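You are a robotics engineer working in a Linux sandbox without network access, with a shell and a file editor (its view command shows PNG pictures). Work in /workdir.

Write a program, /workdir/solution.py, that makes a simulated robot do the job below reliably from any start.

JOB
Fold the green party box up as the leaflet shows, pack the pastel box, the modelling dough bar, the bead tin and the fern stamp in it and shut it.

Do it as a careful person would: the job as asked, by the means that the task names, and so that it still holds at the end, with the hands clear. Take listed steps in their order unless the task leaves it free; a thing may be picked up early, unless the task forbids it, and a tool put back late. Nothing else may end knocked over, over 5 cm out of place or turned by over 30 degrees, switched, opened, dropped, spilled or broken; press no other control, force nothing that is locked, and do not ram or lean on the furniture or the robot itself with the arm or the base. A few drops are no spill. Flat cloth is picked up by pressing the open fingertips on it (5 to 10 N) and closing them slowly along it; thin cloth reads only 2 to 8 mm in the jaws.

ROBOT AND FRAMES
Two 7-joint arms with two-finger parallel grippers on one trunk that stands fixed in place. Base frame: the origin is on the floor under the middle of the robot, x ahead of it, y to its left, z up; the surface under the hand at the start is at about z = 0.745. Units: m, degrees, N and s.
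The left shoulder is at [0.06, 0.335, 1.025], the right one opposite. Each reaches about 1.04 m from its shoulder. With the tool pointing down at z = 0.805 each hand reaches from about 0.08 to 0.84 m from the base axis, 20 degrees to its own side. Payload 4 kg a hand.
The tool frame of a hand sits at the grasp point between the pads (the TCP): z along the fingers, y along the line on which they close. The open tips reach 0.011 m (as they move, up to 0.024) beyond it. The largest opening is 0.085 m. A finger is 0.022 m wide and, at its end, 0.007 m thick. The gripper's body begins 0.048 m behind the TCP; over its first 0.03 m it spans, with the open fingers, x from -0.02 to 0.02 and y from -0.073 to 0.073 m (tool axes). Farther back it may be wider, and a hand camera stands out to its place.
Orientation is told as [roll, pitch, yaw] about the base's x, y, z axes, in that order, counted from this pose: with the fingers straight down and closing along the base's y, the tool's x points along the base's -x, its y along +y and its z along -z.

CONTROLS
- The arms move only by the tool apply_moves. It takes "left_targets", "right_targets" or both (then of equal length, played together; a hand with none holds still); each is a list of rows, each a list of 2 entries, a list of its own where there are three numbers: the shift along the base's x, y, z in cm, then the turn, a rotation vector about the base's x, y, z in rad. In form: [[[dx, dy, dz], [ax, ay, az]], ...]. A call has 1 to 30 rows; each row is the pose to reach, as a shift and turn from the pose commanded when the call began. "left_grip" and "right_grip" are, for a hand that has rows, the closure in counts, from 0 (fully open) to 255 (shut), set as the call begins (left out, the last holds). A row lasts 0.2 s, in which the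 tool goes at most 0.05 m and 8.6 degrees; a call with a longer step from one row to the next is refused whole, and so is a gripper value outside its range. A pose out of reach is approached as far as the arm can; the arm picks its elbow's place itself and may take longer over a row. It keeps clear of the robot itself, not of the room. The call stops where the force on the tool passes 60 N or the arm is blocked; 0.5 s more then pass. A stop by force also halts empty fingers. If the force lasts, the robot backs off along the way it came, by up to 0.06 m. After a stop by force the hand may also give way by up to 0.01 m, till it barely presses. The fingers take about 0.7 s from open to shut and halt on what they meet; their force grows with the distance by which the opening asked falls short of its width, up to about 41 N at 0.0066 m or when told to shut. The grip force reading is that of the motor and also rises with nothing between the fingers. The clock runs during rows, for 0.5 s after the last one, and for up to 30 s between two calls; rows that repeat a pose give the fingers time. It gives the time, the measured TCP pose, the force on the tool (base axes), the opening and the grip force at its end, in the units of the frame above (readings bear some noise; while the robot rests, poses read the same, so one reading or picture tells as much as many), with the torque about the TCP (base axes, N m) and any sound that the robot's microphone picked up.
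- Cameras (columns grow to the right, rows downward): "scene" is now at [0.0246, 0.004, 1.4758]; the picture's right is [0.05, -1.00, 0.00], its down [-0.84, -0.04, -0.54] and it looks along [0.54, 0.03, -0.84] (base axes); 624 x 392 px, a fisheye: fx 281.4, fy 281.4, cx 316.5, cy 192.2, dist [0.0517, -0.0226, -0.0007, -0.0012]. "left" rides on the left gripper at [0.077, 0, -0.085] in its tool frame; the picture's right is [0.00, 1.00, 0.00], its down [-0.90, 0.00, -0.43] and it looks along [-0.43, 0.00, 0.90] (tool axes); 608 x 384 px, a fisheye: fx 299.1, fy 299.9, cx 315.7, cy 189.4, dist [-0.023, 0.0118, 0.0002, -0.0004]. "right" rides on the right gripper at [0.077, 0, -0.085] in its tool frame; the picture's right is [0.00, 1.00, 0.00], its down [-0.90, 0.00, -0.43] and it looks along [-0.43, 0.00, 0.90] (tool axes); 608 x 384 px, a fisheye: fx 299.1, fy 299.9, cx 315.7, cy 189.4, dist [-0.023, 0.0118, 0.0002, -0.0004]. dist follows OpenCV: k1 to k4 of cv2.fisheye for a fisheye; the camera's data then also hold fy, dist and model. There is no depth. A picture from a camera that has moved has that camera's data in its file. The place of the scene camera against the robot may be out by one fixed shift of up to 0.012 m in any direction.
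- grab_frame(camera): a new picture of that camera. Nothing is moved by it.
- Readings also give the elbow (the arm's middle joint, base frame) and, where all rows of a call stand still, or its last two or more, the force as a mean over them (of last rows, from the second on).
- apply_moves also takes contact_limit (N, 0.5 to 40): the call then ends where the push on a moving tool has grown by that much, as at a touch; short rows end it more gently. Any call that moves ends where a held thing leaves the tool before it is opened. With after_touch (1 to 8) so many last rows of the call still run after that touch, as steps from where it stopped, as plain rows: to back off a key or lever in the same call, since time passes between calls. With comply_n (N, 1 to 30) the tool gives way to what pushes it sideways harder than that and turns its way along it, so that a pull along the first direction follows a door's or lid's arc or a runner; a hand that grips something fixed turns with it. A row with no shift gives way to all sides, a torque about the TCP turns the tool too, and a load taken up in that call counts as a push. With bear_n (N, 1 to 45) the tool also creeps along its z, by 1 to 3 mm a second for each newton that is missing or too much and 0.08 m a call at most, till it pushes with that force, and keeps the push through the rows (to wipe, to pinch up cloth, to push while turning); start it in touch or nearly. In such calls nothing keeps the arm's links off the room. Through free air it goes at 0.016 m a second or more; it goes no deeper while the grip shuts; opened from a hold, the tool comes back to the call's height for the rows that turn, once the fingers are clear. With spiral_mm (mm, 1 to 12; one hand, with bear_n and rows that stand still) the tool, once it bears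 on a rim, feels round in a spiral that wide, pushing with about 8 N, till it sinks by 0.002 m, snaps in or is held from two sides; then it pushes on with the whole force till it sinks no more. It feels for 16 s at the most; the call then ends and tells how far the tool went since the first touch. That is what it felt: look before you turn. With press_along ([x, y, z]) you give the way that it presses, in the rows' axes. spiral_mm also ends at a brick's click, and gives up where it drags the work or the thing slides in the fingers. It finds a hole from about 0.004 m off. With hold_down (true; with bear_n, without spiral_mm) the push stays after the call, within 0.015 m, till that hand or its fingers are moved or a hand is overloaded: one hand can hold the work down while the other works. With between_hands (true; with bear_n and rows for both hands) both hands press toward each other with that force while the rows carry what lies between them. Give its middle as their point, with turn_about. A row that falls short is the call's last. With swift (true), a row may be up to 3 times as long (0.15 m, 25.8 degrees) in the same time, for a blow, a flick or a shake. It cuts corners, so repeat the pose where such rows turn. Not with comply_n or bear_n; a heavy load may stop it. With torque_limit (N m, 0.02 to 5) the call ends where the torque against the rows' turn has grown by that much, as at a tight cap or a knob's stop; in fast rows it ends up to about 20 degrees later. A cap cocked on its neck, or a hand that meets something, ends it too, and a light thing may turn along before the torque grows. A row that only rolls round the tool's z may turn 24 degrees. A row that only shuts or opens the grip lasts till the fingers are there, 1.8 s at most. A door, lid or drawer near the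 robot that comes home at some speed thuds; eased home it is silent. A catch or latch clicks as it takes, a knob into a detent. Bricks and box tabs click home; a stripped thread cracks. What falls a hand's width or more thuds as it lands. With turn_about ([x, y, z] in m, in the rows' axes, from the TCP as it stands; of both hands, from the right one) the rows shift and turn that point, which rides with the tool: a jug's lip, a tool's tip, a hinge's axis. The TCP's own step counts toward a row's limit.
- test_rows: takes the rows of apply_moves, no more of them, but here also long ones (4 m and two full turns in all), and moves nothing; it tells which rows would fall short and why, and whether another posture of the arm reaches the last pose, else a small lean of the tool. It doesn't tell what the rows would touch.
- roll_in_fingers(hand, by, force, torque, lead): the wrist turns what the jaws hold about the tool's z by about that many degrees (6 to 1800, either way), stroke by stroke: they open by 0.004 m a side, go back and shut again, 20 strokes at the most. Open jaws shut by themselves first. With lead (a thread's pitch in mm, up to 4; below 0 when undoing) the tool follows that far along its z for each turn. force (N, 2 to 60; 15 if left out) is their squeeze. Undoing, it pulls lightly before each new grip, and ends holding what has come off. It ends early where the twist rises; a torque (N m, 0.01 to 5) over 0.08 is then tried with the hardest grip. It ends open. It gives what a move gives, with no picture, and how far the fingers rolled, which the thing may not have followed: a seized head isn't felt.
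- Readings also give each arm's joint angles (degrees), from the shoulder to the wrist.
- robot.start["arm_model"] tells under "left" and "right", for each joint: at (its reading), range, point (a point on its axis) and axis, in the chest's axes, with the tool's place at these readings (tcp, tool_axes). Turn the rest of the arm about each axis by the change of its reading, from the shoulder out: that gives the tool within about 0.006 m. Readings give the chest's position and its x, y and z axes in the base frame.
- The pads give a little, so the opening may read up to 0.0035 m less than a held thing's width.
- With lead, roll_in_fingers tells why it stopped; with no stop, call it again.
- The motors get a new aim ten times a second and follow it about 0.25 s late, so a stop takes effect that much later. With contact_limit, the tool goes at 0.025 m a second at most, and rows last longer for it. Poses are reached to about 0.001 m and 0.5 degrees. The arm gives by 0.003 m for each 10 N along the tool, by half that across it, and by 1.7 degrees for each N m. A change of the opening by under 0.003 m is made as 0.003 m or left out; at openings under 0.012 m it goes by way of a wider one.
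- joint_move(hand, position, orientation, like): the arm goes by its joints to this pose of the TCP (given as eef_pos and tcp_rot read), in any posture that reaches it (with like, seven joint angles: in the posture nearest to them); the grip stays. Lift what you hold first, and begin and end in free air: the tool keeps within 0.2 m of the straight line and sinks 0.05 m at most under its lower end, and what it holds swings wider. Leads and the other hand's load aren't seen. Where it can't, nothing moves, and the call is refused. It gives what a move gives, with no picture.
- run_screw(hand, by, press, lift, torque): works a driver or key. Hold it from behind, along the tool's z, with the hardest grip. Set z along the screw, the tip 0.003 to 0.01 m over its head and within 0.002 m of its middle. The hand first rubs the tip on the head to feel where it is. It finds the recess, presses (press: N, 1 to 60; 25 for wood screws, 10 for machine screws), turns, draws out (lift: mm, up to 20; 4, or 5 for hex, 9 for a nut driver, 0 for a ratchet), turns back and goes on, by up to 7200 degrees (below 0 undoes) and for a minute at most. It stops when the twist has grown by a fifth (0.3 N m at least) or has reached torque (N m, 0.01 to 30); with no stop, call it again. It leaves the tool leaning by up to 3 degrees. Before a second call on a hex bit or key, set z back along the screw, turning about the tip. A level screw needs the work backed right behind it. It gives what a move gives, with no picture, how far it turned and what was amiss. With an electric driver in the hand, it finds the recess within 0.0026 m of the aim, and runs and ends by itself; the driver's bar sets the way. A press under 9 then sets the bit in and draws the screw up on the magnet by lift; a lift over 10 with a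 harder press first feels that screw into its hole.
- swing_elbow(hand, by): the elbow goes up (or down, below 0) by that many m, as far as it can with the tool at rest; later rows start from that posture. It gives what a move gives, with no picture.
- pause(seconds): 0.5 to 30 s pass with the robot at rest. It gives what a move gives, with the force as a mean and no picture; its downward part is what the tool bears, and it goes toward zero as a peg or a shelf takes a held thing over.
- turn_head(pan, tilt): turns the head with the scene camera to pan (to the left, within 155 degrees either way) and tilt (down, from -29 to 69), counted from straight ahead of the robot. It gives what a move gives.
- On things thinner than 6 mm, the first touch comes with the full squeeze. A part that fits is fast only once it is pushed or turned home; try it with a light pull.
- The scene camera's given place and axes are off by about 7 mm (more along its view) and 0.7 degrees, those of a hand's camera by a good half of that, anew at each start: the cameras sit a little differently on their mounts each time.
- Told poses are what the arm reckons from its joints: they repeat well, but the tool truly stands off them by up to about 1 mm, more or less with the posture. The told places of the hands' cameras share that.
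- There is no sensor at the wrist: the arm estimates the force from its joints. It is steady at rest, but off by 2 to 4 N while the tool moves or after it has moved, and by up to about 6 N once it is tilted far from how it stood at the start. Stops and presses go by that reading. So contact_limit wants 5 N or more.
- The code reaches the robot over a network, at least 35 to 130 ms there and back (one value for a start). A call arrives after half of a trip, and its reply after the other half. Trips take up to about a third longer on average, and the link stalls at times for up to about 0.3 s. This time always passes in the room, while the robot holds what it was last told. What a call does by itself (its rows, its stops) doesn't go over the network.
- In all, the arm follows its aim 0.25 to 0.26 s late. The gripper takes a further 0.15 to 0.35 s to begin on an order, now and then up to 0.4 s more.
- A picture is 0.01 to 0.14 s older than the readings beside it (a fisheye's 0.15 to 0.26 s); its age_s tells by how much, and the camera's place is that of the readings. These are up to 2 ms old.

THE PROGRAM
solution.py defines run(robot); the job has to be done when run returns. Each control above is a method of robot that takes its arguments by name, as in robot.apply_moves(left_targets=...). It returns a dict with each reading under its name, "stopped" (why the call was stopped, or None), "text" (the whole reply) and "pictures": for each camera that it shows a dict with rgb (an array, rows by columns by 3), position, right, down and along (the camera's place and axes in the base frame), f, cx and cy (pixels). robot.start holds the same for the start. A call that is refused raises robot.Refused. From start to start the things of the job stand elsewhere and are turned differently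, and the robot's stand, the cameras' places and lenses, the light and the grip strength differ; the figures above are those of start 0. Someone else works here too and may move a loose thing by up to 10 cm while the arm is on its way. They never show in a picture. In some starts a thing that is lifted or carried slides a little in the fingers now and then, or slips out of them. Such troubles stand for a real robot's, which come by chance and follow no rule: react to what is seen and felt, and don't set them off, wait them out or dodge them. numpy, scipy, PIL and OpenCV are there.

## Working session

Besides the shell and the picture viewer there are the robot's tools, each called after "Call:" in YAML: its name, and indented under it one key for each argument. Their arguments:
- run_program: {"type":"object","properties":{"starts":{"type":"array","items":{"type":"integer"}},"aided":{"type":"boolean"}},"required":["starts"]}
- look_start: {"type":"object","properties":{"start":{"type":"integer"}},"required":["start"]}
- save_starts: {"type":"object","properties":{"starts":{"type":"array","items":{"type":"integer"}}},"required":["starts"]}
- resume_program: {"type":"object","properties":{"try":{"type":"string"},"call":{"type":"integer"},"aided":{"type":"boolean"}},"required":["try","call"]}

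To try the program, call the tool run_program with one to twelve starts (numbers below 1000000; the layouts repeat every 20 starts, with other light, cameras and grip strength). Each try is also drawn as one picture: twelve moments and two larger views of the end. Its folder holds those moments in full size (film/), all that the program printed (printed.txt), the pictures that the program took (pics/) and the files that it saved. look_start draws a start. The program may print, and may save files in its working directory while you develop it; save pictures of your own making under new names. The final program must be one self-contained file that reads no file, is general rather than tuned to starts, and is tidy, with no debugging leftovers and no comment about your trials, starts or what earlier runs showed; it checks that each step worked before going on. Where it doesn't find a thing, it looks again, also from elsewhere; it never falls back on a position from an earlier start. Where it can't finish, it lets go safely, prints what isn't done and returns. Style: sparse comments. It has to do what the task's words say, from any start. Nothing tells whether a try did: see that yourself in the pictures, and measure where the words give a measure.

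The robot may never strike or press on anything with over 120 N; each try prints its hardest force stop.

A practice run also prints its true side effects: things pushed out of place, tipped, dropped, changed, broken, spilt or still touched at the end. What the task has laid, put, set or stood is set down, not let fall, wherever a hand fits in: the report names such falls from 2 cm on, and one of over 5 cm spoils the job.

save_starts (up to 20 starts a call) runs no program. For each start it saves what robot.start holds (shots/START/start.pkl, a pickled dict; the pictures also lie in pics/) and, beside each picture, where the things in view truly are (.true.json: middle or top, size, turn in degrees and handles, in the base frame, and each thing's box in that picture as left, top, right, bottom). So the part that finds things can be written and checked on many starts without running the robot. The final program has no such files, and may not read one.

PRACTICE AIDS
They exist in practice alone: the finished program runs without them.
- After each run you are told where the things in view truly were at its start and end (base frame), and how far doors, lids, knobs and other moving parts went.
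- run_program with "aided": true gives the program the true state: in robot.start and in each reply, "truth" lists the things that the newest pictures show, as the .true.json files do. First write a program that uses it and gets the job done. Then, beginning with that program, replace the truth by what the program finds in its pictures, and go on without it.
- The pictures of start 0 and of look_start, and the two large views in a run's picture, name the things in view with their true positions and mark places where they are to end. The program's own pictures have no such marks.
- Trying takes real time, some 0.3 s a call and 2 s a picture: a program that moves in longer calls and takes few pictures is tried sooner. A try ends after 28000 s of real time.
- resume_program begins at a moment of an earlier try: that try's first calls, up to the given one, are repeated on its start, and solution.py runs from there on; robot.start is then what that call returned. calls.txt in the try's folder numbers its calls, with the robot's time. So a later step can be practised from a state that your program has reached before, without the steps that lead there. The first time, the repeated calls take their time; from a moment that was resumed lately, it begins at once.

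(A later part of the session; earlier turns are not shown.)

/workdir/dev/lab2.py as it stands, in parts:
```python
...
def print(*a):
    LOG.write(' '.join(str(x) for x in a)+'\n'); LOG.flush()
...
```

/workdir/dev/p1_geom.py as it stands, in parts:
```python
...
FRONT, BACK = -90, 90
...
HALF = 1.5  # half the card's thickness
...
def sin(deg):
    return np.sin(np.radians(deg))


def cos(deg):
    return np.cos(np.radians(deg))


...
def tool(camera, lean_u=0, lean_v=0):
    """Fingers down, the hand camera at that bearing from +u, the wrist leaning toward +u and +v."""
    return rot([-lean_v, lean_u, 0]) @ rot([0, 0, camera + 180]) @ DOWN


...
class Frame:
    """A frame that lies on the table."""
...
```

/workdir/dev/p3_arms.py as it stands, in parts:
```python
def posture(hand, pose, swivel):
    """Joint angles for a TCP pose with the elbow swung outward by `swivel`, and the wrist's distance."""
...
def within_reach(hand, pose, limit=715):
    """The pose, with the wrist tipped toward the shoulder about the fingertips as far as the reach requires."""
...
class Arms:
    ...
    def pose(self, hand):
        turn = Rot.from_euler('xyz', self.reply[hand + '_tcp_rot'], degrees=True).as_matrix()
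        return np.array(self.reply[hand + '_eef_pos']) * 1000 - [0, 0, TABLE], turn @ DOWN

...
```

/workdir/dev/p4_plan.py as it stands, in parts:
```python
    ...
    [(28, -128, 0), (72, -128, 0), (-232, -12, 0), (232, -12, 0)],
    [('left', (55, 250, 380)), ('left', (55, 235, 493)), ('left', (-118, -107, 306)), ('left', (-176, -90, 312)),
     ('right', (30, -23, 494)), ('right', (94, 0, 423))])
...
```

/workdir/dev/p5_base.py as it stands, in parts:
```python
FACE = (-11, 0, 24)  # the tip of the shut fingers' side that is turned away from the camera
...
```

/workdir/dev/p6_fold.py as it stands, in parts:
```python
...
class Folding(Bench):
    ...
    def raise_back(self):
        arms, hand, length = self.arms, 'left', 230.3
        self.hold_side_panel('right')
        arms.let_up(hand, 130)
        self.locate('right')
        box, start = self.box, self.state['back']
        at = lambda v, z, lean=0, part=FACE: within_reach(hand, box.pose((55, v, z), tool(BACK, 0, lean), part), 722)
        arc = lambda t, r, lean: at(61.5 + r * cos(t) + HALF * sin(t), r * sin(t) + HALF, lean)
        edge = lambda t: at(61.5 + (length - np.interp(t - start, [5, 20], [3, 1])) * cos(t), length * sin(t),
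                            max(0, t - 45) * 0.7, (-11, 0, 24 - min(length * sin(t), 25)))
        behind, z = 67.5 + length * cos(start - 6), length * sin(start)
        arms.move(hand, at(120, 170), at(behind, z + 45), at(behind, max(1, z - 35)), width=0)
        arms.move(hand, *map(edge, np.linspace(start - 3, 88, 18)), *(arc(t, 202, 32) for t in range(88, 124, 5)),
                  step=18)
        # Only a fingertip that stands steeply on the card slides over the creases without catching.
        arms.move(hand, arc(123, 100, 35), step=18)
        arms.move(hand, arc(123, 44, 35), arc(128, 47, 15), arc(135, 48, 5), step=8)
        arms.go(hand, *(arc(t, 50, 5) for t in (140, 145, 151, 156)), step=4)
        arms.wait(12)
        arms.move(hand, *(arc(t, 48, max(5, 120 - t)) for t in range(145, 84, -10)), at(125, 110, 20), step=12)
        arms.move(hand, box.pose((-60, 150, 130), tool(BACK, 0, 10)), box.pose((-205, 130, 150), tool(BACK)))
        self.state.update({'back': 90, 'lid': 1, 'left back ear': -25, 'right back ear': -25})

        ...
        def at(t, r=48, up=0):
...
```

Call:
run_program:
  starts: [0,7]
  aided: true

```text
start 0: the program ran to its end; ended at 265 s after 139 calls; force stops 0; side effects: party box flap is still touched; party box right inner is still touched; picture: runs/057_start0/film.png
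truly, at the start (base frame, m): green party box middle [0.465, 0.229, 0.746], turned -112.0 degrees; pastel box middle [0.576, -0.27, 0.762], turned 160.0 degrees; green party box inside top [0.469, 0.227, 0.748], turned -112.0 degrees; modelling dough bar middle [0.492, -0.237, 0.763], turned 153.0 degrees; bead tin middle [0.615, -0.185, 0.762], turned 152.0 degrees; fern stamp middle [0.529, -0.149, 0.763], turned 163.0 degrees; party favours board middle [0.559, -0.203, 0.749], turned 157.0 degrees; green party box right outer wall middle [0.417, 0.11, 0.746], turned to 0.0 degrees (shut 90.0, open 0.0); green party box right front ear middle [0.336, 0.149, 0.746], turned to -0.0 degrees (shut 90.0, open 0.0); green party box front wall middle [0.381, 0.262, 0.746], turned to 0.0 degrees (shut 90.0, open 0.0); green party box right wall top middle [0.405, 0.079, 0.746], turned to 0.0 degrees (shut 90.0, open 0.0); green party box right back ear middle [0.502, 0.082, 0.746], turned to 0.0 degrees (shut 90.0, open 0.0); green party box back wall middle [0.549, 0.195, 0.746], turned to -0.0 degrees (shut 90.0, open 0.0); green party box right inner wall middle [0.393, 0.049, 0.746], turned to 0.0 degrees (shut 90.0, open 0.0); green party box right lid wing middle [0.593, 0.06, 0.746], turned to 0.0 degrees (shut 90.0, open 0.0); green party box left outer wall middle [0.513, 0.347, 0.746], turned to 0.0 degrees (shut 90.0, open 0.0)
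truly, at the end (base frame, m): green party box middle [0.458, 0.199, 0.747], turned -90.0 degrees; pastel box middle [0.576, -0.27, 0.762], turned 160.0 degrees; green party box inside top [0.462, 0.199, 0.748], turned -90.0 degrees; modelling dough bar middle [0.492, -0.237, 0.763], turned 153.0 degrees; bead tin middle [0.615, -0.185, 0.762], turned 152.0 degrees; fern stamp middle [0.529, -0.149, 0.763], turned 163.0 degrees; green party box right inner wall middle [0.458, 0.006, 0.746], turned to 0.3 degrees (shut 90.0, open 0.0); green party box right wall top middle [0.458, 0.038, 0.747], turned to -0.3 degrees (shut 90.0, open 0.0); green party box tuck flap middle [0.523, 0.198, 0.951], turned to 1.9 degrees (shut 90.0, open 0.0); green party box right outer wall middle [0.458, 0.071, 0.747], turned to 0.1 degrees (shut 90.0, open 0.0); green party box right front ear middle [0.387, 0.078, 0.775], turned to -19.7 degrees (shut 90.0, open 0.0); green party box right back ear middle [0.523, 0.076, 0.775], turned to 0.3 degrees (shut 90.0, open 0.0); green party box right lid wing middle [0.525, 0.09, 0.866], turned to 0.4 degrees (shut 90.0, open 0.0); green party box lid middle [0.525, 0.198, 0.865], turned to 8.1 degrees (shut 90.0, open 0.0); green party box left lid wing middle [0.526, 0.307, 0.867], turned to 0.4 degrees (shut 90.0, open 0.0); green party box back wall middle [0.523, 0.198, 0.776], turned to 83.1 degrees (shut 90.0, open 0.0)
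truly, parts that move: green party box right outer wall turns from 90 (shut) to 0 (open) degrees: 0 at the start, 0 to 0.6 on the way, 0.1 at the end; green party box right front ear turns from 90 (shut) to 0 (open) degrees: -0 at the start, -39.2 to -0 on the way, -19.7 at the end; green party box front wall turns from 90 (shut) to 0 (open) degrees: 0 at the start, 0 to 149.5 on the way, 89 at the end; green party box right wall top turns from 90 (shut) to 0 (open) degrees: 0 at the start, -0.3 to 0 on the way, -0.3 at the end; green party box right back ear turns from 90 (shut) to 0 (open) degrees: 0 at the start, 0 to 0.3 on the way, 0.3 at the end; green party box back wall turns from 90 (shut) to 0 (open) degrees: -0 at the start, -0 to 83.1 on the way, 83.1 at the end; green party box right inner wall turns from 90 (shut) to 0 (open) degrees: 0 at the start, 0 to 0.3 on the way, 0.3 at the end; green party box right lid wing turns from 90 (shut) to 0 (open) degrees: 0 at the start, 0 to 0.4 on the way, 0.4 at the end
FAILED f'the {hand} hand was held up on its way')
<run_path>.Trouble: the left hand was held up on its way

start 7: the program ran to its end; ended at 264 s after 140 calls; force stops 0; side effects: party box flap is still touched; party box right inner is still touched; picture: runs/057_start7/film.png
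truly, at the start (base frame, m): green party box middle [0.538, 0.245, 0.746], turned -124.0 degrees; pastel box middle [0.554, -0.205, 0.762], turned -86.0 degrees; green party box inside top [0.542, 0.243, 0.748], turned -124.0 degrees; modelling dough bar middle [0.558, -0.295, 0.763], turned -93.0 degrees; bead tin middle [0.461, -0.203, 0.762], turned -94.0 degrees; fern stamp middle [0.462, -0.296, 0.763], turned -83.0 degrees; party favours board middle [0.499, -0.248, 0.749], turned -89.0 degrees; green party box right wall top middle [0.449, 0.111, 0.746], turned to 0.0 degrees (shut 90.0, open 0.0); green party box right outer wall middle [0.467, 0.138, 0.746], turned to 0.0 degrees (shut 90.0, open 0.0); green party box right inner wall middle [0.431, 0.084, 0.746], turned to 0.0 degrees (shut 90.0, open 0.0); green party box right front ear middle [0.396, 0.193, 0.746], turned to -0.0 degrees (shut 90.0, open 0.0); green party box right back ear middle [0.545, 0.093, 0.746], turned to 0.0 degrees (shut 90.0, open 0.0); green party box front wall middle [0.463, 0.295, 0.746], turned to 0.0 degrees (shut 90.0, open 0.0); green party box back wall middle [0.614, 0.194, 0.746], turned to -0.0 degrees (shut 90.0, open 0.0); green party box right lid wing middle [0.629, 0.054, 0.746], turned to 0.0 degrees (shut 90.0, open 0.0); green party box lid middle [0.689, 0.145, 0.746], turned to 0.0 degrees (shut 90.0, open 0.0)
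truly, at the end (base frame, m): green party box middle [0.472, 0.199, 0.747], turned -90.0 degrees; pastel box middle [0.554, -0.205, 0.762], turned -86.0 degrees; green party box inside top [0.476, 0.199, 0.748], turned -90.0 degrees; modelling dough bar middle [0.558, -0.295, 0.763], turned -93.0 degrees; bead tin middle [0.461, -0.203, 0.762], turned -94.0 degrees; fern stamp middle [0.462, -0.296, 0.763], turned -83.0 degrees; green party box right inner wall middle [0.472, 0.006, 0.746], turned to 0.3 degrees (shut 90.0, open 0.0); green party box right wall top middle [0.472, 0.038, 0.747], turned to -0.2 degrees (shut 90.0, open 0.0); green party box tuck flap middle [0.53, 0.199, 0.951], turned to 1.9 degrees (shut 90.0, open 0.0); green party box right outer wall middle [0.472, 0.071, 0.747], turned to -0.2 degrees (shut 90.0, open 0.0); green party box right front ear middle [0.4, 0.079, 0.775], turned to -20.8 degrees (shut 90.0, open 0.0); green party box right back ear middle [0.536, 0.077, 0.775], turned to 0.1 degrees (shut 90.0, open 0.0); green party box right lid wing middle [0.535, 0.09, 0.867], turned to 0.1 degrees (shut 90.0, open 0.0); green party box lid middle [0.536, 0.199, 0.865], turned to 8.4 degrees (shut 90.0, open 0.0); green party box left lid wing middle [0.536, 0.308, 0.867], turned to 0.4 degrees (shut 90.0, open 0.0); green party box back wall middle [0.536, 0.199, 0.776], turned to 84.7 degrees (shut 90.0, open 0.0)
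truly, parts that move: green party box right wall top turns from 90 (shut) to 0 (open) degrees: 0 at the start, -0.2 to 0 on the way, -0.2 at the end; green party box right outer wall turns from 90 (shut) to 0 (open) degrees: 0 at the start, -0.2 to 0.6 on the way, -0.2 at the end; green party box right inner wall turns from 90 (shut) to 0 (open) degrees: 0 at the start, 0 to 0.3 on the way, 0.3 at the end; green party box right front ear turns from 90 (shut) to 0 (open) degrees: -0 at the start, -41 to -0 on the way, -20.8 at the end; green party box right back ear turns from 90 (shut) to 0 (open) degrees: 0 at the start, 0 to 0.1 on the way, 0.1 at the end; green party box front wall turns from 90 (shut) to 0 (open) degrees: 0 at the start, -0.1 to 149.9 on the way, 89.2 at the end; green party box back wall turns from 90 (shut) to 0 (open) degrees: -0 at the start, -0 to 84.7 on the way, 84.7 at the end; green party box right lid wing turns from 90 (shut) to 0 (open) degrees: 0 at the start, 0 to 0.1 on the way, 0.1 at the end
FAILED f'the {hand} hand was held up on its way')
<run_path>.Trouble: the left hand was held up on its way
```

```bash
cd /workdir && ./V 057_start0; ./V 057_start7 | grep -E "plan|LOCATE|raise_back|^1[34][0-9]"
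```

```text
 cal ['left', 'left', 'left'] 0.98 [ 465.6 228.4 -112.1 0.2 -0.4 -0.3 1.3 0.2 0.2] (465.0, 229.0, (-111.7), 0)
 cal ['scene'] 0.99 [-0.1 0.4 0.3 -0.3 -2.3 1.5] (465.0, 229.0, (-111.7), 0)
28 LOCATE 0.99 [ 465.6 228.4 -112.1] d(-0,-1,0.1) sd [0.4 0.4 0.1] |
 plan [ 465.6 228.4 -112.1] -> [466. 196. -85.] edge 322.0 margins [36.8 18.9 27.1]
33 LOCATE left 0.98 [ 465. 229.1 -112. ] d(0,0,0.3) sd [0.2 0.2 0.1] |
38 lay_blank_ready>press L (-128 -0 2) F(1 -0 26) w86 d(0,0,0.3)
39 lay_blank_ready>carry_along L (-86 -41 1) F(-8 7 20) w86 d(27,14,21.4)
40 STOP stopped in row 4 (left hand): the held thing left the tool; the commanded pose is now the measured one w 0.0 0.0 [0.2, -0.6, 1.069]
41 lay_blank_ready L (-128 -3 15) F(1 1 -0) w85 d(-2,-3,-5.5)
42 . L (-128 -4 55) F(0 2 -0) w85 
47 LOCATE 1.00 [464.2 197.6 -90.7] d(-0,-1,0.7) sd [0.4 0.5 0.1] |
 plan [464.2 197.6 -90.7] -> None edge 322.0 margins [51.9 13.3 27.2]
 cal ['right', 'right', 'right'] 0.98 [464.3 197.8 -90.2 0.3 -0.2 0.2 -5.4 2.2 9.6] (463.0, 198.0, (-90.4), 0)
 cal ['scene'] 1.00 [-0.3 0.6 0.7 2.2 -1.5 2.3] (463.0, 198.0, (-90.4), 0)
70 LOCATE 0.99 [464.2 197.7 -90.2] d(-0,-1,-0.3) sd [0.4 0.5 0.2] |
76 crease_back>press L (-30 90 4) F(1 1 30) w86 d(-0,-1,-0.2)
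79 LOCATE right 0.99 [462.4 198.7 -90.3] d(1,1,-0.2) sd [0.1 0.3 0.1] |
84 crease_back>bite R (30 -97 2) F(2 -10 4) w44 d(1,1,-0.2)
85 crease_back R (31 9 166) F(3 -7 7) w43 d(2,36,0.3) TILT63 B=63 F=8 lo=2
87 . R (30 -117 133) F(1 -1 -0) w42 d(2,5,-0.2) TILT18 B=18 F=0
88 . L (-30 84 11) F(2 1 -0) w85 d(-0,-0,-0.4) TILT21
89 . L (-31 84 72) F(1 3 -1) w85 TILT21
90 crease_back>press L (-14 13 13) F(1 0 -1) w85 d(-0,-4,-0.4) B=22
95 . L (-15 15 3) F(-0 4 39) w86 d(1,-4,-0.4)
 scan back (22.0, 40.0)
101 LOCATE right 0.99 [456.9 199. -90.4] d(1,1,-0.3) sd [0.1 0.2 0.1] back=22 |
107 raise_front>bite R (24 -97 2) F(3 -19 5) w45 d(-0,1,-0.3)
108 raise_front R (25 -74 48) F(5 -15 10) w44 d(1,2,-0.1) F=52
109 . R (25 -115 75) F(-1 -1 -1) w42 F=23
 scan front (20.0, 26.0)
115 LOCATE right 0.98 [457.6 199. -90.2] d(1,1,-0.3) sd [0.4 0.4 0.1] front=23 back=22 |
116 . R (72 -145 67) F(-1 -1 -0) w0 d(1,1,-0.3)
117 . R (71 -138 6) F(-0 -2 0) w0 
119 . R (71 -41 33) F(1 -4 2) w0 F=132 lo=0
120 . R (71 -33 25) F(4 -13 11) w0 d(-0,1,-0.3) F=146 lfe=-24 rfe=-24
123 . R (71 -120 127) F(-0 -1 -0) w0 d(-0,1,0.2) F=89 lfe=-20 rfe=-20
126 SETTLE ['raise_back', 'hold_side_panel'] R tip u 204..220 v -31..-19 z 138..145 dq [ 7 4 15 -21 -41 15 -198]
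132 raise_back>hold_side_panel>press R (195 -9 1) F(2 -5 34) w85 d(-0,0,0.2)
133 raise_back L (-18 10 8) F(2 1 -1) w85 
134 . L (-18 10 137) F(0 1 -0) w85 
137 LOCATE right 0.93 [458.3 198.8 -90.3] d(-0,-0,0.3) sd [0.3 0.4 0.1] back=23 lfe=-17 rfe=-22 |
138 . L (56 299 54) F(1 1 1) w0 d(-0,-0,0.3)
139 . L (55 75 199) F(1 3 -0) w0 B=83 L=8 sw28 n705 q[9, 61, -29, 33, 11, 118, -28] !!FAIL
^^^^^^^^^^^^^^^^^^^^^^^^^^^^^^^^^^^^^^^^^^^^^
 step=18)
 ^^^^^^^^
 File "solution.py", line 456, in move
 raise Trouble(f'the {hand} hand was held up on its way')
<run_path>.Trouble: the left hand was held up on its way

28 LOCATE 1.00 [ 538.1 246.9 -124.2] d(2,1,0.2) sd [0.4 0.5 0.1] |
 plan [ 538.1 246.9 -124.2] -> [466. 196. -85.] edge 318.0 margins [48. 22.9 27.1]
33 LOCATE left 0.94 [ 537. 247.6 -124.1] d(2,2,0.5) sd [0.2 0.2 0.1] |
48 LOCATE 1.00 [479.2 200.5 -90.9] d(2,1,0.9) sd [0.4 0.5 0.1] |
 plan [479.2 200.5 -90.9] -> None edge 318.0 margins [36. 32.1 14.2]
71 LOCATE 0.97 [479.1 197.6 -89.8] d(-0,1,-0.7) sd [0.4 0.5 0.2] |
80 LOCATE right 0.97 [477.6 199.1 -89.8] d(1,2,-0.6) sd [0.1 0.3 0.1] |
102 LOCATE right 0.96 [470.5 200.1 -90. ] d(1,2,-0.6) sd [0.1 0.2 0.1] back=21 |
116 LOCATE right 0.99 [471.1 199.7 -89.8] d(1,2,-0.6) sd [0.3 0.3 0.1] front=19 back=21 |
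127 SETTLE ['raise_back', 'hold_side_panel'] R tip u 204..218 v -31..-19 z 137..144 dq [ 5 5 11 -22 -37 16 -202]
133 raise_back>hold_side_panel>press R (194 -8 1) F(1 -5 35) w86 
134 raise_back L (-16 10 8) F(-1 -0 -0) w85 
135 . L (-15 10 137) F(-1 -1 1) w85 
138 LOCATE right 0.93 [471.8 199.1 -90.1] d(0,1,0.1) sd [0.3 0.6 0.1] back=22 lfe=-20 rfe=-22 |
139 . L (55 299 50) F(1 1 -0) w0 d(0,1,0.1) sw46 n723 q[8, 76, -44, 21, 43, 85, -23]
140 . L (55 69 202) F(0 1 0) w0 d(0,0,0.1) B=85 L=8 sw18 n708 q[12, 60, -17, 31, 3, 118, -24] !!FAIL
```

```bash
cd /workdir && grep -E "^12[5-9] |^13[0-2] " runs/057_start0/log.txt | cut -c1-150
python3 - <<'P'
def sub(f,a,b,n=1):
    s=open(f).read(); assert s.count(a)>=1,(f,a); open(f,'w').write(s.replace(a,b) if n==0 else s.replace(a,b,n))
sub('dev/p6_fold.py','''        edge = lambda t: at(61.5 + (length - np.interp(t - start, [5, 20], [3, 1])) * cos(t), length * sin(t),
                            max(0, t - 45) * 0.7, (-11, 0, 24 - min(length * sin(t), 25)))
''','''        leaning = lambda t: np.interp(t, [50, 88, 103, 123], [0, 12, 18, 35])
        edge = lambda t: at(61.5 + (length - np.interp(t - start, [5, 20], [3, 1])) * cos(t), length * sin(t),
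                            leaning(t), (-11, 0, 24 - min(length * sin(t), 25)))
''')
sub('dev/p6_fold.py','''*(arc(t, 202, 32) for t in range(88, 124, 5)),
                  step=18)''','''
                  *(arc(t, 202, leaning(t)) for t in range(88, 124, 5)), step=18)''')
sub('dev/p6_fold.py','88, 18)), \n','88, 18)),\n')
sub('dev/p4_plan.py',"('left', (55, 235, 493)), ","('left', (55, 145, 470)), ")
P
cat > /tmp/t.py <<'P'
exec(open('/workdir/dev/off.py').read())
for pl in ((450,200,-87),(475,200,-90),(490,260,-95),(510,300,-90),(400,200,-90)):
    box=Frame(*pl); at = lambda v, z, lean=0, part=FACE: within_reach('left', box.pose((55, v, z), tool(BACK, 0, lean), part), 722)
    arc = lambda t, r, lean: at(61.5 + r * cos(t) + HALF * sin(t), r * sin(t) + HALF, lean)
    W=[arc(t,202,np.interp(t, [50, 88, 103, 123], [0, 12, 18, 35])) for t in (25,50,70,88,103,113,123)]+[arc(123,100,35),arc(123,44,35)]
    print(pl,[[ '%.0f/%.0f'%(posture('left',p,sw)[0][5],posture('left',p,sw)[1]) for p in W] for sw in (25,)])
P
python3 /tmp/t.py
```

```text
126 raise_back>hold_side_panel>aside>settle>_jump>jump R (205 -40 150) F(-0 -0 -1) w0 d(-0,1,-0.3)   
126 SETTLE ['raise_back', 'hold_side_panel'] R tip u 204..220 v -31..-19 z 138..145 dq [   7    4   15  -21  -41   15 -198]
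127 raise_back>hold_side_panel>press R (190 1 14) F(-0 -0 0) w85 d(-0,0,-0.3)   
128 raise_back>hold_side_panel>press R (191 -1 5) F(2 -4 11) w86 d(-0,0,-0.3)   
129 raise_back>hold_side_panel>press R (192 -3 4) F(6 -9 20) w87 d(-0,0,-0.3)   
130 raise_back>hold_side_panel>press R (193 -6 2) F(5 -7 26) w86 d(-0,0,0.2)   
131 raise_back>hold_side_panel>press R (194 -7 2) F(5 -7 31) w86 d(-0,0,0.2)   
132 raise_back>hold_side_panel>press R (195 -9 1) F(2 -5 34) w85 d(-0,0,0.2)   
(450, 200, -87) [['80/687', '80/657', '87/647', '89/624', '89/601', '93/600', '95/596', '93/631', '94/657']]
(475, 200, -90) [['86/712', '84/680', '91/669', '92/645', '92/623', '96/622', '99/619', '99/656', '100/682']]
(490, 260, -95) [['86/711', '84/678', '91/667', '92/642', '93/619', '98/618', '101/616', '100/654', '102/681']]
(510, 300, -90) [['88/720', '87/692', '93/680', '94/655', '95/632', '100/632', '104/630', '103/669', '106/695']]
(400, 200, -90) [['71/641', '74/613', '81/604', '83/581', '84/558', '87/556', '89/551', '86/585', '86/610']]
```

```bash
cd /workdir && ./B
```

```text
1321 solution.py
```

Call:
run_program:
  starts: [0,7]
  aided: true

```text
start 0: the program ran to its end; ended at 916 s after 495 calls; force stops 0; side effects: none; picture: runs/058_start0/film.png
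truly, at the start (base frame, m): green party box middle [0.465, 0.229, 0.746], turned -112.0 degrees; pastel box middle [0.576, -0.27, 0.762], turned 160.0 degrees; green party box inside top [0.469, 0.227, 0.748], turned -112.0 degrees; modelling dough bar middle [0.492, -0.237, 0.763], turned 153.0 degrees; bead tin middle [0.615, -0.185, 0.762], turned 152.0 degrees; fern stamp middle [0.529, -0.149, 0.763], turned 163.0 degrees; party favours board middle [0.559, -0.203, 0.749], turned 157.0 degrees; green party box right outer wall middle [0.417, 0.11, 0.746], turned to 0.0 degrees (shut 90.0, open 0.0); green party box right front ear middle [0.336, 0.149, 0.746], turned to -0.0 degrees (shut 90.0, open 0.0); green party box front wall middle [0.381, 0.262, 0.746], turned to 0.0 degrees (shut 90.0, open 0.0); green party box right wall top middle [0.405, 0.079, 0.746], turned to 0.0 degrees (shut 90.0, open 0.0); green party box right back ear middle [0.502, 0.082, 0.746], turned to 0.0 degrees (shut 90.0, open 0.0); green party box back wall middle [0.549, 0.195, 0.746], turned to -0.0 degrees (shut 90.0, open 0.0); green party box right inner wall middle [0.393, 0.049, 0.746], turned to 0.0 degrees (shut 90.0, open 0.0); green party box right lid wing middle [0.593, 0.06, 0.746], turned to 0.0 degrees (shut 90.0, open 0.0); green party box left outer wall middle [0.513, 0.347, 0.746], turned to 0.0 degrees (shut 90.0, open 0.0)
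truly, at the end (base frame, m): green party box middle [0.469, 0.2, 0.746], turned -89.0 degrees; pastel box middle [0.491, 0.231, 0.756], turned 180.0 degrees; green party box inside top [0.473, 0.2, 0.748], turned -89.0 degrees; modelling dough bar middle [0.44, 0.165, 0.757], turned -89.0 degrees; bead tin middle [0.495, 0.167, 0.756], turned -90.0 degrees; fern stamp middle [0.431, 0.23, 0.757], turned -89.0 degrees; green party box left wall top middle [0.467, 0.338, 0.792], turned to 62.1 degrees (shut 90.0, open 0.0); green party box left inner wall middle [0.468, 0.309, 0.802], turned to 58.4 degrees (shut 90.0, open 0.0)
truly, parts that move: green party box right outer wall turns from 90 (shut) to 0 (open) degrees: 0 at the start, -0.1 to 90.5 on the way, 89.5 at the end; green party box right front ear turns from 90 (shut) to 0 (open) degrees: -0 at the start, -43.1 to 159.2 on the way, 89.5 at the end; green party box front wall turns from 90 (shut) to 0 (open) degrees: 0 at the start, 0 to 150.5 on the way, 89.9 at the end; green party box right wall top turns from 90 (shut) to 0 (open) degrees: 0 at the start, -0.3 to 98.4 on the way, 88.2 at the end; green party box right back ear turns from 90 (shut) to 0 (open) degrees: 0 at the start, -28.7 to 161.6 on the way, 89.5 at the end; green party box back wall turns from 90 (shut) to 0 (open) degrees: -0 at the start, -0 to 148.3 on the way, 89.1 at the end; green party box right inner wall turns from 90 (shut) to 0 (open) degrees: 0 at the start, 0 to 110.1 on the way, 91.1 at the end; green party box right lid wing turns from 90 (shut) to 0 (open) degrees: 0 at the start, 0 to 172 on the way, 98.9 at the end

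start 7: the program ran to its end; ended at 801 s after 456 calls; force stops 0; side effects: party box front is still touched; party box lid is still touched; party box right dust is still touched; picture: runs/058_start7/film.png
truly, at the start (base frame, m): green party box middle [0.538, 0.245, 0.746], turned -124.0 degrees; pastel box middle [0.554, -0.205, 0.762], turned -86.0 degrees; green party box inside top [0.542, 0.243, 0.748], turned -124.0 degrees; modelling dough bar middle [0.558, -0.295, 0.763], turned -93.0 degrees; bead tin middle [0.461, -0.203, 0.762], turned -94.0 degrees; fern stamp middle [0.462, -0.296, 0.763], turned -83.0 degrees; party favours board middle [0.499, -0.248, 0.749], turned -89.0 degrees; green party box right wall top middle [0.449, 0.111, 0.746], turned to 0.0 degrees (shut 90.0, open 0.0); green party box right outer wall middle [0.467, 0.138, 0.746], turned to 0.0 degrees (shut 90.0, open 0.0); green party box right inner wall middle [0.431, 0.084, 0.746], turned to 0.0 degrees (shut 90.0, open 0.0); green party box right front ear middle [0.396, 0.193, 0.746], turned to -0.0 degrees (shut 90.0, open 0.0); green party box right back ear middle [0.545, 0.093, 0.746], turned to 0.0 degrees (shut 90.0, open 0.0); green party box front wall middle [0.463, 0.295, 0.746], turned to 0.0 degrees (shut 90.0, open 0.0); green party box back wall middle [0.614, 0.194, 0.746], turned to -0.0 degrees (shut 90.0, open 0.0); green party box right lid wing middle [0.629, 0.054, 0.746], turned to 0.0 degrees (shut 90.0, open 0.0); green party box lid middle [0.689, 0.145, 0.746], turned to 0.0 degrees (shut 90.0, open 0.0)
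truly, at the end (base frame, m): green party box middle [0.427, 0.158, 0.747], turned -89.0 degrees; pastel box middle [0.448, 0.199, 0.757], turned 1.0 degrees; green party box inside top [0.431, 0.158, 0.748], turned -89.0 degrees; modelling dough bar middle [0.398, 0.124, 0.757], turned -90.0 degrees; bead tin middle [0.451, 0.124, 0.757], turned -89.0 degrees; fern stamp middle [0.392, 0.201, 0.757], turned -89.0 degrees; green party box right lid wing middle [0.49, 0.058, 0.869], turned to 54.3 degrees (shut 90.0, open 0.0); green party box front wall middle [0.365, 0.157, 0.776], turned to 89.9 degrees (shut 90.0, open 0.0); green party box left front ear middle [0.391, 0.254, 0.775], turned to 85.9 degrees (shut 90.0, open 0.0); green party box lid middle [0.506, 0.158, 0.865], turned to 0.8 degrees (shut 90.0, open 0.0); green party box left inner wall middle [0.425, 0.276, 0.808], turned to 51.7 degrees (shut 90.0, open 0.0); green party box right inner wall middle [0.427, 0.049, 0.811], turned to 44.5 degrees (shut 90.0, open 0.0); green party box left outer wall middle [0.425, 0.278, 0.766], turned to 40.8 degrees (shut 90.0, open 0.0); green party box tuck flap middle [0.518, 0.158, 0.95], turned to 0.9 degrees (shut 90.0, open 0.0); green party box right back ear middle [0.467, 0.059, 0.779], turned to 82.1 degrees (shut 90.0, open 0.0); green party box left back ear middle [0.465, 0.257, 0.779], turned to 81.2 degrees (shut 90.0, open 0.0)
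truly, parts that move: green party box right wall top turns from 90 (shut) to 0 (open) degrees: 0 at the start, -0.4 to 99 on the way, 55 at the end; green party box right outer wall turns from 90 (shut) to 0 (open) degrees: 0 at the start, -0.1 to 90.4 on the way, 50.8 at the end; green party box right inner wall turns from 90 (shut) to 0 (open) degrees: 0 at the start, 0 to 81.2 on the way, 44.5 at the end; green party box right front ear turns from 90 (shut) to 0 (open) degrees: -0 at the start, -39.9 to 161.4 on the way, 86.5 at the end; green party box right back ear turns from 90 (shut) to 0 (open) degrees: 0 at the start, -32.4 to 159.2 on the way, 82.1 at the end; green party box front wall turns from 90 (shut) to 0 (open) degrees: 0 at the start, 0 to 149.6 on the way, 89.9 at the end; green party box back wall turns from 90 (shut) to 0 (open) degrees: -0 at the start, -0 to 149.2 on the way, 86.5 at the end; green party box right lid wing turns from 90 (shut) to 0 (open) degrees: 0 at the start, 0 to 59.4 on the way, 54.3 at the end
FAILED uble(f'the {hand} wing could not be folded')
<run_path>.Trouble: the right wing could not be folded
```

```bash
cd /workdir && ./V 058_start0 137 350 | grep -v "fold_ear \|^[0-9]* \. . ([^)]*) F([^)]*) w[0-9]* *$"
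```

```text
137 LOCATE right 0.93 [460.9 197.9 -87.9] d(1,0,-0.3) sd [0.3 0.5 0.1] back=23 lfe=-20 rfe=-20 |
138 raise_back L (55 300 57) F(0 2 1) w0 d(1,0,-0.3)
140 . L (55 -38 164) F(2 3 0) w0 B=117 L=8 T=2
141 . L (55 18 79) F(1 4 0) w0 d(1,0,0.2) B=121 L=5
142 . L (55 41 35) F(1 4 -0) w0 B=134 L=1
143 . L (55 36 30) F(0 10 15) w0 B=142 rbe=-9
145 . L (55 136 106) F(1 2 -1) w0 d(1,-1,0.1) B=88 rbe=-13
146 . L (-204 132 149) F(-0 1 0) w0 d(1,-1,0.2) lbe=-13
149 SETTLE ['fold_ears'] L tip u -214..-201 v -37..-25 z 128..144 dq [-16 32 -34 -3 18 19 150]
152 LOCATE left 0.91 [461. 197.7 -88. ] d(1,-0,0.2) sd [0.2 0.2 0.1] lid=0 lbe=-15 lfe=-20 rbe=-21 rfe=-22 |
155 . L (-74 17 13) F(-1 -2 0) w0 d(-0,0,0.2) B=84 lbe=126
156 . L (-51 37 13) F(-2 -1 1) w0 B=78 lbe=162
157 . L (-135 -4 93) F(-1 0 0) w0 lbe=83
159 . L (-77 -15 16) F(0 0 -1) w0 d(-0,1,0.2) lfe=128
160 . L (-53 -34 16) F(-1 1 1) w0 F=84 lfe=160
161 . L (-137 3 96) F(-0 1 -0) w0 lfe=83
164 SETTLE ['hold_side_panel'] L tip u -215..-211 v -35..-25 z 136..142 dq [ 6 -14 22 -6 -22 -8 -207]
170 hold_side_panel>press L (-194 -8 2) F(-1 -4 35) w86 
171 R (197 -8 9) F(-0 -1 -0) w85 
.172 R (197 -8 119) F(-0 -1 -0) w85 
175 SETTLE ['fold_ears'] R tip u 202..207 v -42..-30 z 131..144 dq [-14 16 -29 3 25 8 206]
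178 LOCATE right 0.87 [461.8 197.5 -87.4] d(-0,0,-0.5) sd [0.2 0.2 0.1] back=79 lid=-0 lbe=85 lfe=85 rbe=-17 rfe=-22 |
181 . R (73 16 13) F(1 -2 0) w0 B=83 rbe=126
182 . R (51 37 13) F(-0 -3 1) w0 B=78 rbe=162
183 . R (135 -4 94) F(0 -2 0) w0 rbe=83
185 . R (77 -15 16) F(0 -1 0) w0 F=90 rfe=127
186 . R (53 -34 16) F(0 -1 1) w0 F=84 rfe=159
187 . R (137 3 97) F(-1 -1 0) w0 rfe=82
188 square_walls R (70 -103 42) F(-0 -2 -1) w0 
189 . R (70 -73 42) F(-1 -3 1) w0 F=92
190 . R (125 125 135) F(-1 -2 0) w0 d(-0,0,-0.5)
195 hold_base>press R (37 -1 14) F(-0 -2 1) w0 d(-0,0,-0.4) B=89
201 L (-193 -9 12) F(1 0 -1) w85 
.202 L (-193 -8 123) F(2 -0 -0) w85 
205 SETTLE ['roll_side'] L tip u -216..-205 v -40..-23 z 136..143 dq [ 2 22 -26 1 25 22 211]
206 roll_side L (-200 0 122) F(1 -0 0) w42 
209 LOCATE left 0.92 [461.3 197.8 -88.2] d(-0,1,0.4) sd [0.2 0.2 0.1] front=84 lid=2 lbe=85 lfe=85 rbe=84 rfe=85 |
212 roll_side>bite L (-208 -0 3) F(0 -1 4) w42 d(-0,1,0.4) F=90
215 roll_side L (-177 1 48) F(-7 0 6) w43 li=39 lt=12
216 . L (-208 0 7) F(-0 1 1) w42 li=16 lt=1
 scan left inner (8.0, 20.0)
220 . L (-93 -0 113) F(-1 -0 1) w42 B=86 F=86 lfe=86 li=31 lo=64 lt=10
221 . L (-162 0 77) F(-0 0 0) w42 li=19 lo=35 lt=2
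222 . L (-228 1 120) F(-0 1 1) w42 li=16
223 . L (-234 0 54) F(0 0 0) w25 lo=28
224 . L (-113 1 75) F(-2 1 2) w25 lbe=89 lfe=89 li=23 lo=84 lt=6
225 . L (-104 1 72) F(-3 0 2) w25 lo=90
226 . L (-95 1 68) F(-4 0 6) w25 lbe=92 lfe=92 li=35 lt=22
227 . L (-91 1 60) F(-3 -0 6) w25 lt=47
228 . L (-90 1 53) F(-1 0 7) w26 li=32 lt=71
229 . L (-89 1 48) F(-1 1 4) w26 lbe=90 lfe=90 lt=86
230 . L (-85 0 42) F(0 0 3) w31 lt=93
231 . L (-83 0 31) F(1 0 3) w34 li=41 lt=96
232 . L (-83 1 21) F(2 1 1) w34 li=49
233 . L (-87 0 20) F(4 -0 -2) w26 li=59
234 . L (-90 0 21) F(5 -1 -1) w22 li=70 lt=93
235 . L (-92 0 22) F(4 -1 3) w16 li=94 lt=76
236 roll_side>grip L (-96 0 22) F(0 1 5) w9 li=110 lt=70
238 roll_side L (-94 0 91) F(0 1 -1) w30 
247 R (44 -1 9) F(1 -2 1) w0 d(2,-0,0.4)
.248 R (43 -1 100) F(0 -2 -1) w0 
254 hold_base>press L (-36 1 7) F(3 -1 15) w0 TILT2
255 . L (-36 1 7) F(3 -0 20) w0 TILT2
256 . L (-35 1 6) F(3 -1 25) w0 TILT1
257 . L (-35 1 5) F(3 -1 27) w0 d(2,-0,-0.0)
260 roll_side R (200 0 122) F(-1 -2 1) w42 
263 LOCATE right 0.84 [460.8 196.2 -87.1] d(0,0,-1.1) sd [0.4 0.3 0.1] front=84 back=85 lid=1 rbe=84 rfe=85 |
268 roll_side>bite R (198 -0 2) F(8 -2 4) w43 d(-1,0,-1.1)
269 roll_side R (176 1 47) F(7 -0 6) w43 d(-1,0,-0.7) ri=36 rt=15
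270 . R (208 -1 9) F(0 -1 1) w42 d(-2,0,-0.7) ri=14 rt=2
 scan right inner (4.0, 20.0)
274 . R (92 -1 114) F(1 -2 0) w42 d(-2,0,-1.1) ri=28 rt=11
275 . R (162 -0 77) F(-1 -1 1) w42 ri=17 rt=4
276 . R (227 -1 120) F(-0 -2 1) w42 li=108 ri=15
278 . R (112 -0 76) F(1 -3 1) w25 ri=22 ro=83 rt=7
279 . R (102 -0 73) F(1 -2 2) w25 rbe=90 ro=90
280 . R (94 -0 68) F(3 -2 5) w25 rfe=90 ri=32 rt=21
281 . R (90 0 61) F(3 -2 5) w25 rt=45
282 . R (88 -0 54) F(1 -2 5) w26 rt=69
283 . R (88 0 49) F(-0 -2 5) w26 ri=28 rt=88
284 . R (85 -0 42) F(-1 -1 4) w31 rt=98
285 . R (82 -0 32) F(-1 -2 4) w34 ri=38
286 . R (82 -1 22) F(-1 -1 3) w34 ri=49
287 . R (86 -1 20) F(-3 -1 -0) w26 ri=60
288 . R (87 -1 21) F(-8 -1 0) w22 ri=68 rt=94
289 . R (90 -1 22) F(-6 -2 2) w17 ri=90 rt=79
290 roll_side>grip R (93 -0 22) F(-1 -4 4) w10 d(-2,0,-0.7) ri=110 rt=70
291 . R (93 -0 24) F(-0 -1 -0) w30 ri=102 rt=77
292 roll_side R (93 -1 91) F(-0 -1 0) w30 
295 . R (93 -0 62) F(0 -4 4) w0 ri=98 rt=81 heard: click, click
300 . R (92 -1 61) F(2 -5 17) w0 ri=94 rt=86
301 . R (92 -1 61) F(3 -5 20) w0 ri=91 rt=88
304 L (-38 1 18) F(1 -1 -0) w0 d(-5,-2,-1.3)
.305 L (-38 1 107) F(1 0 0) w0 d(-5,-2,-1.5)
315 LOCATE 1.00 [460. 202.4 -88.2] d(1,-1,-0.8) sd [0.6 0.5 0.3] front=85 back=85 lid=3 |
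 plan [460. 202.4 -88.2] -> None edge 322.0 margins [108. 71.9 29.8]
.317 ITEM pastel scene 0.82 [ 584.5 -270. 162. ] true box[475.9 100.9 17. ] tilt0 err(0 8 2)
.319 ITEM dough scene 0.84 [ 499.5 -238.5 154. ] true box[440.2 18. 18. ] tilt0 err(2 7 1)
.321 ITEM bead scene 0.86 [ 619.5 -183.5 152. ] true box[392.1 142.6 17. ] tilt0 err(-1 5 0)
.323 ITEM fern scene 0.82 [ 533.5 -147.5 166. ] true box[353.4 57.8 18. ] tilt0 err(-1 5 3)
326 pack_item>pick R (476 109 129) F(-0 -1 -1) w69 d(1,-1,-0.5)
329 ITEM pastel right 0.89 [ 577. -270. 160.] true box[475.9 100.9 17. ] tilt0 err(0 1 0)
330 pack_item>pick R (476 101 45) F(-1 -1 -0) w69 
331 . R (476 101 11) F(1 -1 1) w69 touch
333 pack_item>pick>grip R (476 102 15) F(-1 -3 -1) w48 
334 pack_item>pick R (476 102 70) F(-0 -0 -0) w48 
335 pack_item>to_gate R (250 -20 87) F(-0 -1 -0) w48 d(1,-1,-0.3)
336 pack_item>put_in R (-29 1 83) F(-1 -3 0) w48 
339 LOCATE right 0.98 [460.5 202.3 -88.1] d(1,-2,-0.4) sd [0.1 0.4 0.1] lid=0 |
339 ITEM pastel right 0.77 [460.9 228.4 -6. ] true box[-28.8 -0.5 87. ] tilt0 err(3 2 -8)
340 pack_item>put_in R (-29 3 80) F(-1 -2 -0) w48 d(1,-2,-0.4)
342 pack_item>put_in>grip R (-40 21 13) F(-0 -1 1) w57 
343 pack_item>put_in R (-37 16 32) F(0 -1 1) w57 
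345 pack_item>lies_inside R (-0 -15 162) F(-0 -1 0) w85 d(1,-2,-0.5)
347 ITEM pastel right 0.95 [481.5 243.3 2. ] true box[-40. 20.9 11. ] tilt0 err(-0 2 0)
348 pack_item>lies_inside>to_gate R (250 -20 153) F(-0 -1 -0) w85 
349 pack_item>pick R (443 24 129) F(-1 -1 1) w85 d(1,-2,-0.6)
```

```bash
cd /workdir && grep -E "^(23[6-9]|24[0-6]) " runs/058_start0/log.txt | cut -c1-150; grep -n "li=\|lt=\|lo=" runs/058_start0/log.txt | tail -8 | cut -c1-160; echo; ./V 058_start7 186 300 | grep -v "fold_ear \|^[0-9]* \. . ([^)]*) F([^)]*) w[0-9]* *$"
```

```text
236 roll_side>grip L (-96 0 22) F(0 1 5) w9 d(-0,1,0.4) li=110 lt=70  
237 roll_side>grip L (-96 0 23) F(1 0 0) w30 d(-0,1,0.4)   
238 roll_side L (-94 0 91) F(0 1 -1) w30 d(-0,1,0.4)   
239 roll_side L (-94 0 85) F(2 1 -0) w0 d(-0,1,0.4)   
240 roll_side L (-94 -0 67) F(1 1 0) w0 d(-0,1,0.4)   
241 roll_side L (-94 0 63) F(-1 1 8) w0 d(-0,1,0.4)   
242 roll_side L (-94 0 63) F(-1 -2 11) w0 d(-0,1,0.4)   
243 roll_side L (-94 0 63) F(-2 -1 16) w0 d(-0,1,0.4)   
244 roll_side L (-94 0 63) F(-2 -2 20) w0 d(-0,1,0.4)   
245 roll_side L (-95 0 79) F(1 1 0) w0 d(-0,1,0.4)   
246 roll_side L (-94 0 100) F(0 -0 -1) w0 d(-0,1,0.4)   
212:276 roll_side R (227 -1 120) F(-0 -2 1) w42 d(-2,0,-1.1) li=108 ri=15  
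342:428 pinch_front>grip L (-35 -62 36) F(1 0 2) w3 d(0,0,-0.1) F=90 lfe=87 li=64 lo=51 lt=53  
381:471 press L (-100 -8 63) F(-1 -1 12) w70 d(2,-1,0.5) li=59 lo=49 lt=62  
382:472 press L (-100 -8 63) F(-1 -1 17) w71 d(2,-1,0.5) li=54 lt=66  
383:473 press L (-100 -8 62) F(-4 -1 25) w72 d(2,-0,0.5) li=44 lt=76  
385:477 LOCATE right 0.78 [470.6 205.  -89.1] d(2,-1,-0.3) sd [0.6 0.4 0.3] front=73 back=86 lid=4 flap=49 lw=106 rbe=85 rfe=84 rw=101 | lo=46
386:478 tuck_lid R (0 60 214) F(-0 -1 -0) w45 d(2,-1,-0.3) li=42 lt=78  
393:486  L (-97 -10 76) F(1 1 1) w70 d(5,-2,-0.3) li=58 lt=62  

187 . R (53 -34 16) F(2 0 -0) w0 F=84 rfe=161
188 . R (136 2 96) F(-0 0 1) w0 d(-1,3,-0.9) rfe=83
189 square_walls R (70 -103 42) F(0 -1 0) w0 d(-1,3,-0.8)
190 . R (70 -73 42) F(1 -2 1) w0 F=90
191 . R (125 125 135) F(0 -2 0) w0 d(-1,3,-0.9)
196 SETTLE ['hold_base'] R tip u 200..204 v -36..-29 z 129..140 dq [20 -7 2 -6 12 23 0]
197 hold_base>press R (37 -1 14) F(0 -1 -0) w0 d(-1,3,-0.8) B=89
203 L (-195 -6 11) F(1 -0 -2) w85 
.204 L (-195 -7 121) F(-0 -1 -1) w85 
207 SETTLE ['roll_side'] L tip u -215..-204 v -39..-24 z 136..144 dq [ 0 22 -27 0 25 22 212]
208 roll_side L (-200 -0 121) F(-1 -1 -0) w42 
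211 LOCATE left 0.84 [471.1 203.1 -91.3] d(2,3,0.6) sd [0.2 0.2 0.1] front=84 lid=1 lbe=84 lfe=85 rbe=85 rfe=85 |
216 roll_side>bite L (-196 0 3) F(-10 -1 2) w44 d(2,3,0.6)
217 roll_side L (-176 0 47) F(-8 0 4) w44 li=34 lt=15
218 . L (-208 -0 8) F(-0 0 0) w42 li=13 lt=2
 scan left inner (6.0, 18.0)
222 . L (-93 -0 114) F(-1 0 -2) w42 B=85 F=87 lfe=86 li=26 lo=64 lt=11
223 . L (-161 -0 78) F(1 1 1) w42 li=16 lo=35 lt=4
224 . L (-228 0 119) F(0 -0 -1) w42 li=14
225 . L (-233 -0 55) F(0 -1 0) w25 lo=28
226 . L (-112 0 75) F(-3 0 -2) w25 lbe=88 lfe=89 li=19 lo=84 lt=7
227 . L (-103 1 72) F(-2 -0 0) w25 lo=90
228 . L (-96 1 68) F(-4 -0 4) w25 lbe=91 lfe=91 li=30 lt=21
229 . L (-90 1 61) F(-0 0 6) w26 lt=48
230 . L (-89 1 55) F(-2 -1 7) w26 lt=68
231 . L (-89 1 50) F(-1 -0 8) w26 li=36 lt=79
232 . L (-85 0 42) F(0 0 4) w31 lt=90
233 . L (-82 0 31) F(-0 -0 4) w34 li=44 lt=95
234 . L (-83 0 22) F(1 -1 2) w34 li=50 lt=98
235 . L (-87 1 20) F(3 0 -1) w27 li=61
236 . L (-87 0 21) F(8 1 -0) w23 li=66 lt=96
237 . L (-90 0 21) F(8 -1 2) w19 d(1,3,0.6) li=82 lt=84
238 roll_side>grip L (-90 0 22) F(8 -0 1) w18 li=87 lt=81
239 . L (-90 0 22) F(-0 0 -1) w30 li=98 lt=74
240 roll_side L (-94 -0 91) F(0 -1 -0) w30 lbe=84 lfe=84 li=52 lt=55
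241 . L (-94 -0 86) F(-1 0 1) w0 lo=51
242 . L (-94 -0 67) F(-1 1 1) w0 li=55 lt=58
243 . L (-94 1 63) F(0 -0 6) w0 li=58 lt=61
246 . L (-93 1 62) F(0 -3 18) w0 li=60 lt=59
247 . L (-94 0 80) F(-1 -0 -2) w0 li=52 lt=55
249 R (45 -1 9) F(-1 -2 0) w0 d(3,2,0.6)
.250 R (45 -1 100) F(1 -2 0) w0 d(3,2,0.5)
255 hold_base>press L (-37 1 17) F(1 0 8) w0 d(-3,-0,0.2) li=63 lo=46 lt=58
256 . L (-35 2 11) F(4 -2 26) w0 li=76 lt=46
257 . L (-34 2 10) F(5 -2 30) w0 B=87
259 . L (-31 2 7) F(5 0 30) w0 li=78
263 roll_side R (200 -1 123) F(-1 -2 -0) w42 d(-4,-0,0.2)
266 LOCATE right 0.78 [469.2 205.6 -90.7] d(-1,2,-0.4) sd [0.5 0.3 0.2] front=84 lid=-1 rbe=85 rfe=85 |
271 roll_side>bite R (197 -1 2) F(11 -3 4) w44 d(-1,2,-0.4)
272 roll_side R (177 -0 47) F(7 -0 4) w44 ri=34 rt=15
273 . R (208 -1 9) F(-0 -0 -1) w42 ri=13 rt=2
 scan right inner (12.0, 20.0)
277 . R (93 -1 114) F(3 -3 1) w42 d(-2,2,-0.4) ri=26 ro=64 rt=11
278 . R (162 -1 78) F(-1 -1 2) w42 ri=16 ro=35 rt=4
279 . R (227 -1 120) F(-2 -1 1) w42 ri=14
281 . R (112 -1 75) F(1 -2 1) w25 rbe=89 rfe=89 ri=20 ro=83 rt=7
282 . R (103 -1 73) F(4 0 1) w25 ro=90
283 . R (95 -1 68) F(5 -1 2) w25 ri=30 rt=20
284 . R (90 -1 61) F(3 -1 4) w26 rt=43
285 . R (87 -1 55) F(-0 0 4) w26 rt=63
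286 . R (88 -2 49) F(-1 -1 5) w26 ri=26 rt=84
287 . R (85 -2 42) F(0 -1 4) w30 li=75 ri=24 rt=99
288 . R (82 -2 33) F(-1 -4 4) w34 ri=34
289 . R (83 -2 22) F(-0 1 3) w34 ri=48
290 . R (86 -1 20) F(-4 -2 0) w27 ri=58
291 . R (87 -2 21) F(-7 0 0) w23 ri=63
292 . R (89 -2 21) F(-9 1 1) w20 d(-1,2,-0.4) ri=79 rt=86
293 roll_side>grip R (89 -2 21) F(-7 -0 1) w19 
294 . R (89 -2 23) F(-3 -2 1) w30 ri=76 ro=88 rt=82
295 roll_side R (93 -1 92) F(0 -2 1) w30 lo=43 rfe=85 ri=42 rt=56
296 . R (94 -1 85) F(-0 -0 2) w0 rbe=85
297 . R (94 -1 67) F(-2 -2 0) w0 ri=47 ro=50 rt=64
298 . R (94 -1 61) F(-1 1 1) w0 ri=51 rt=68
```

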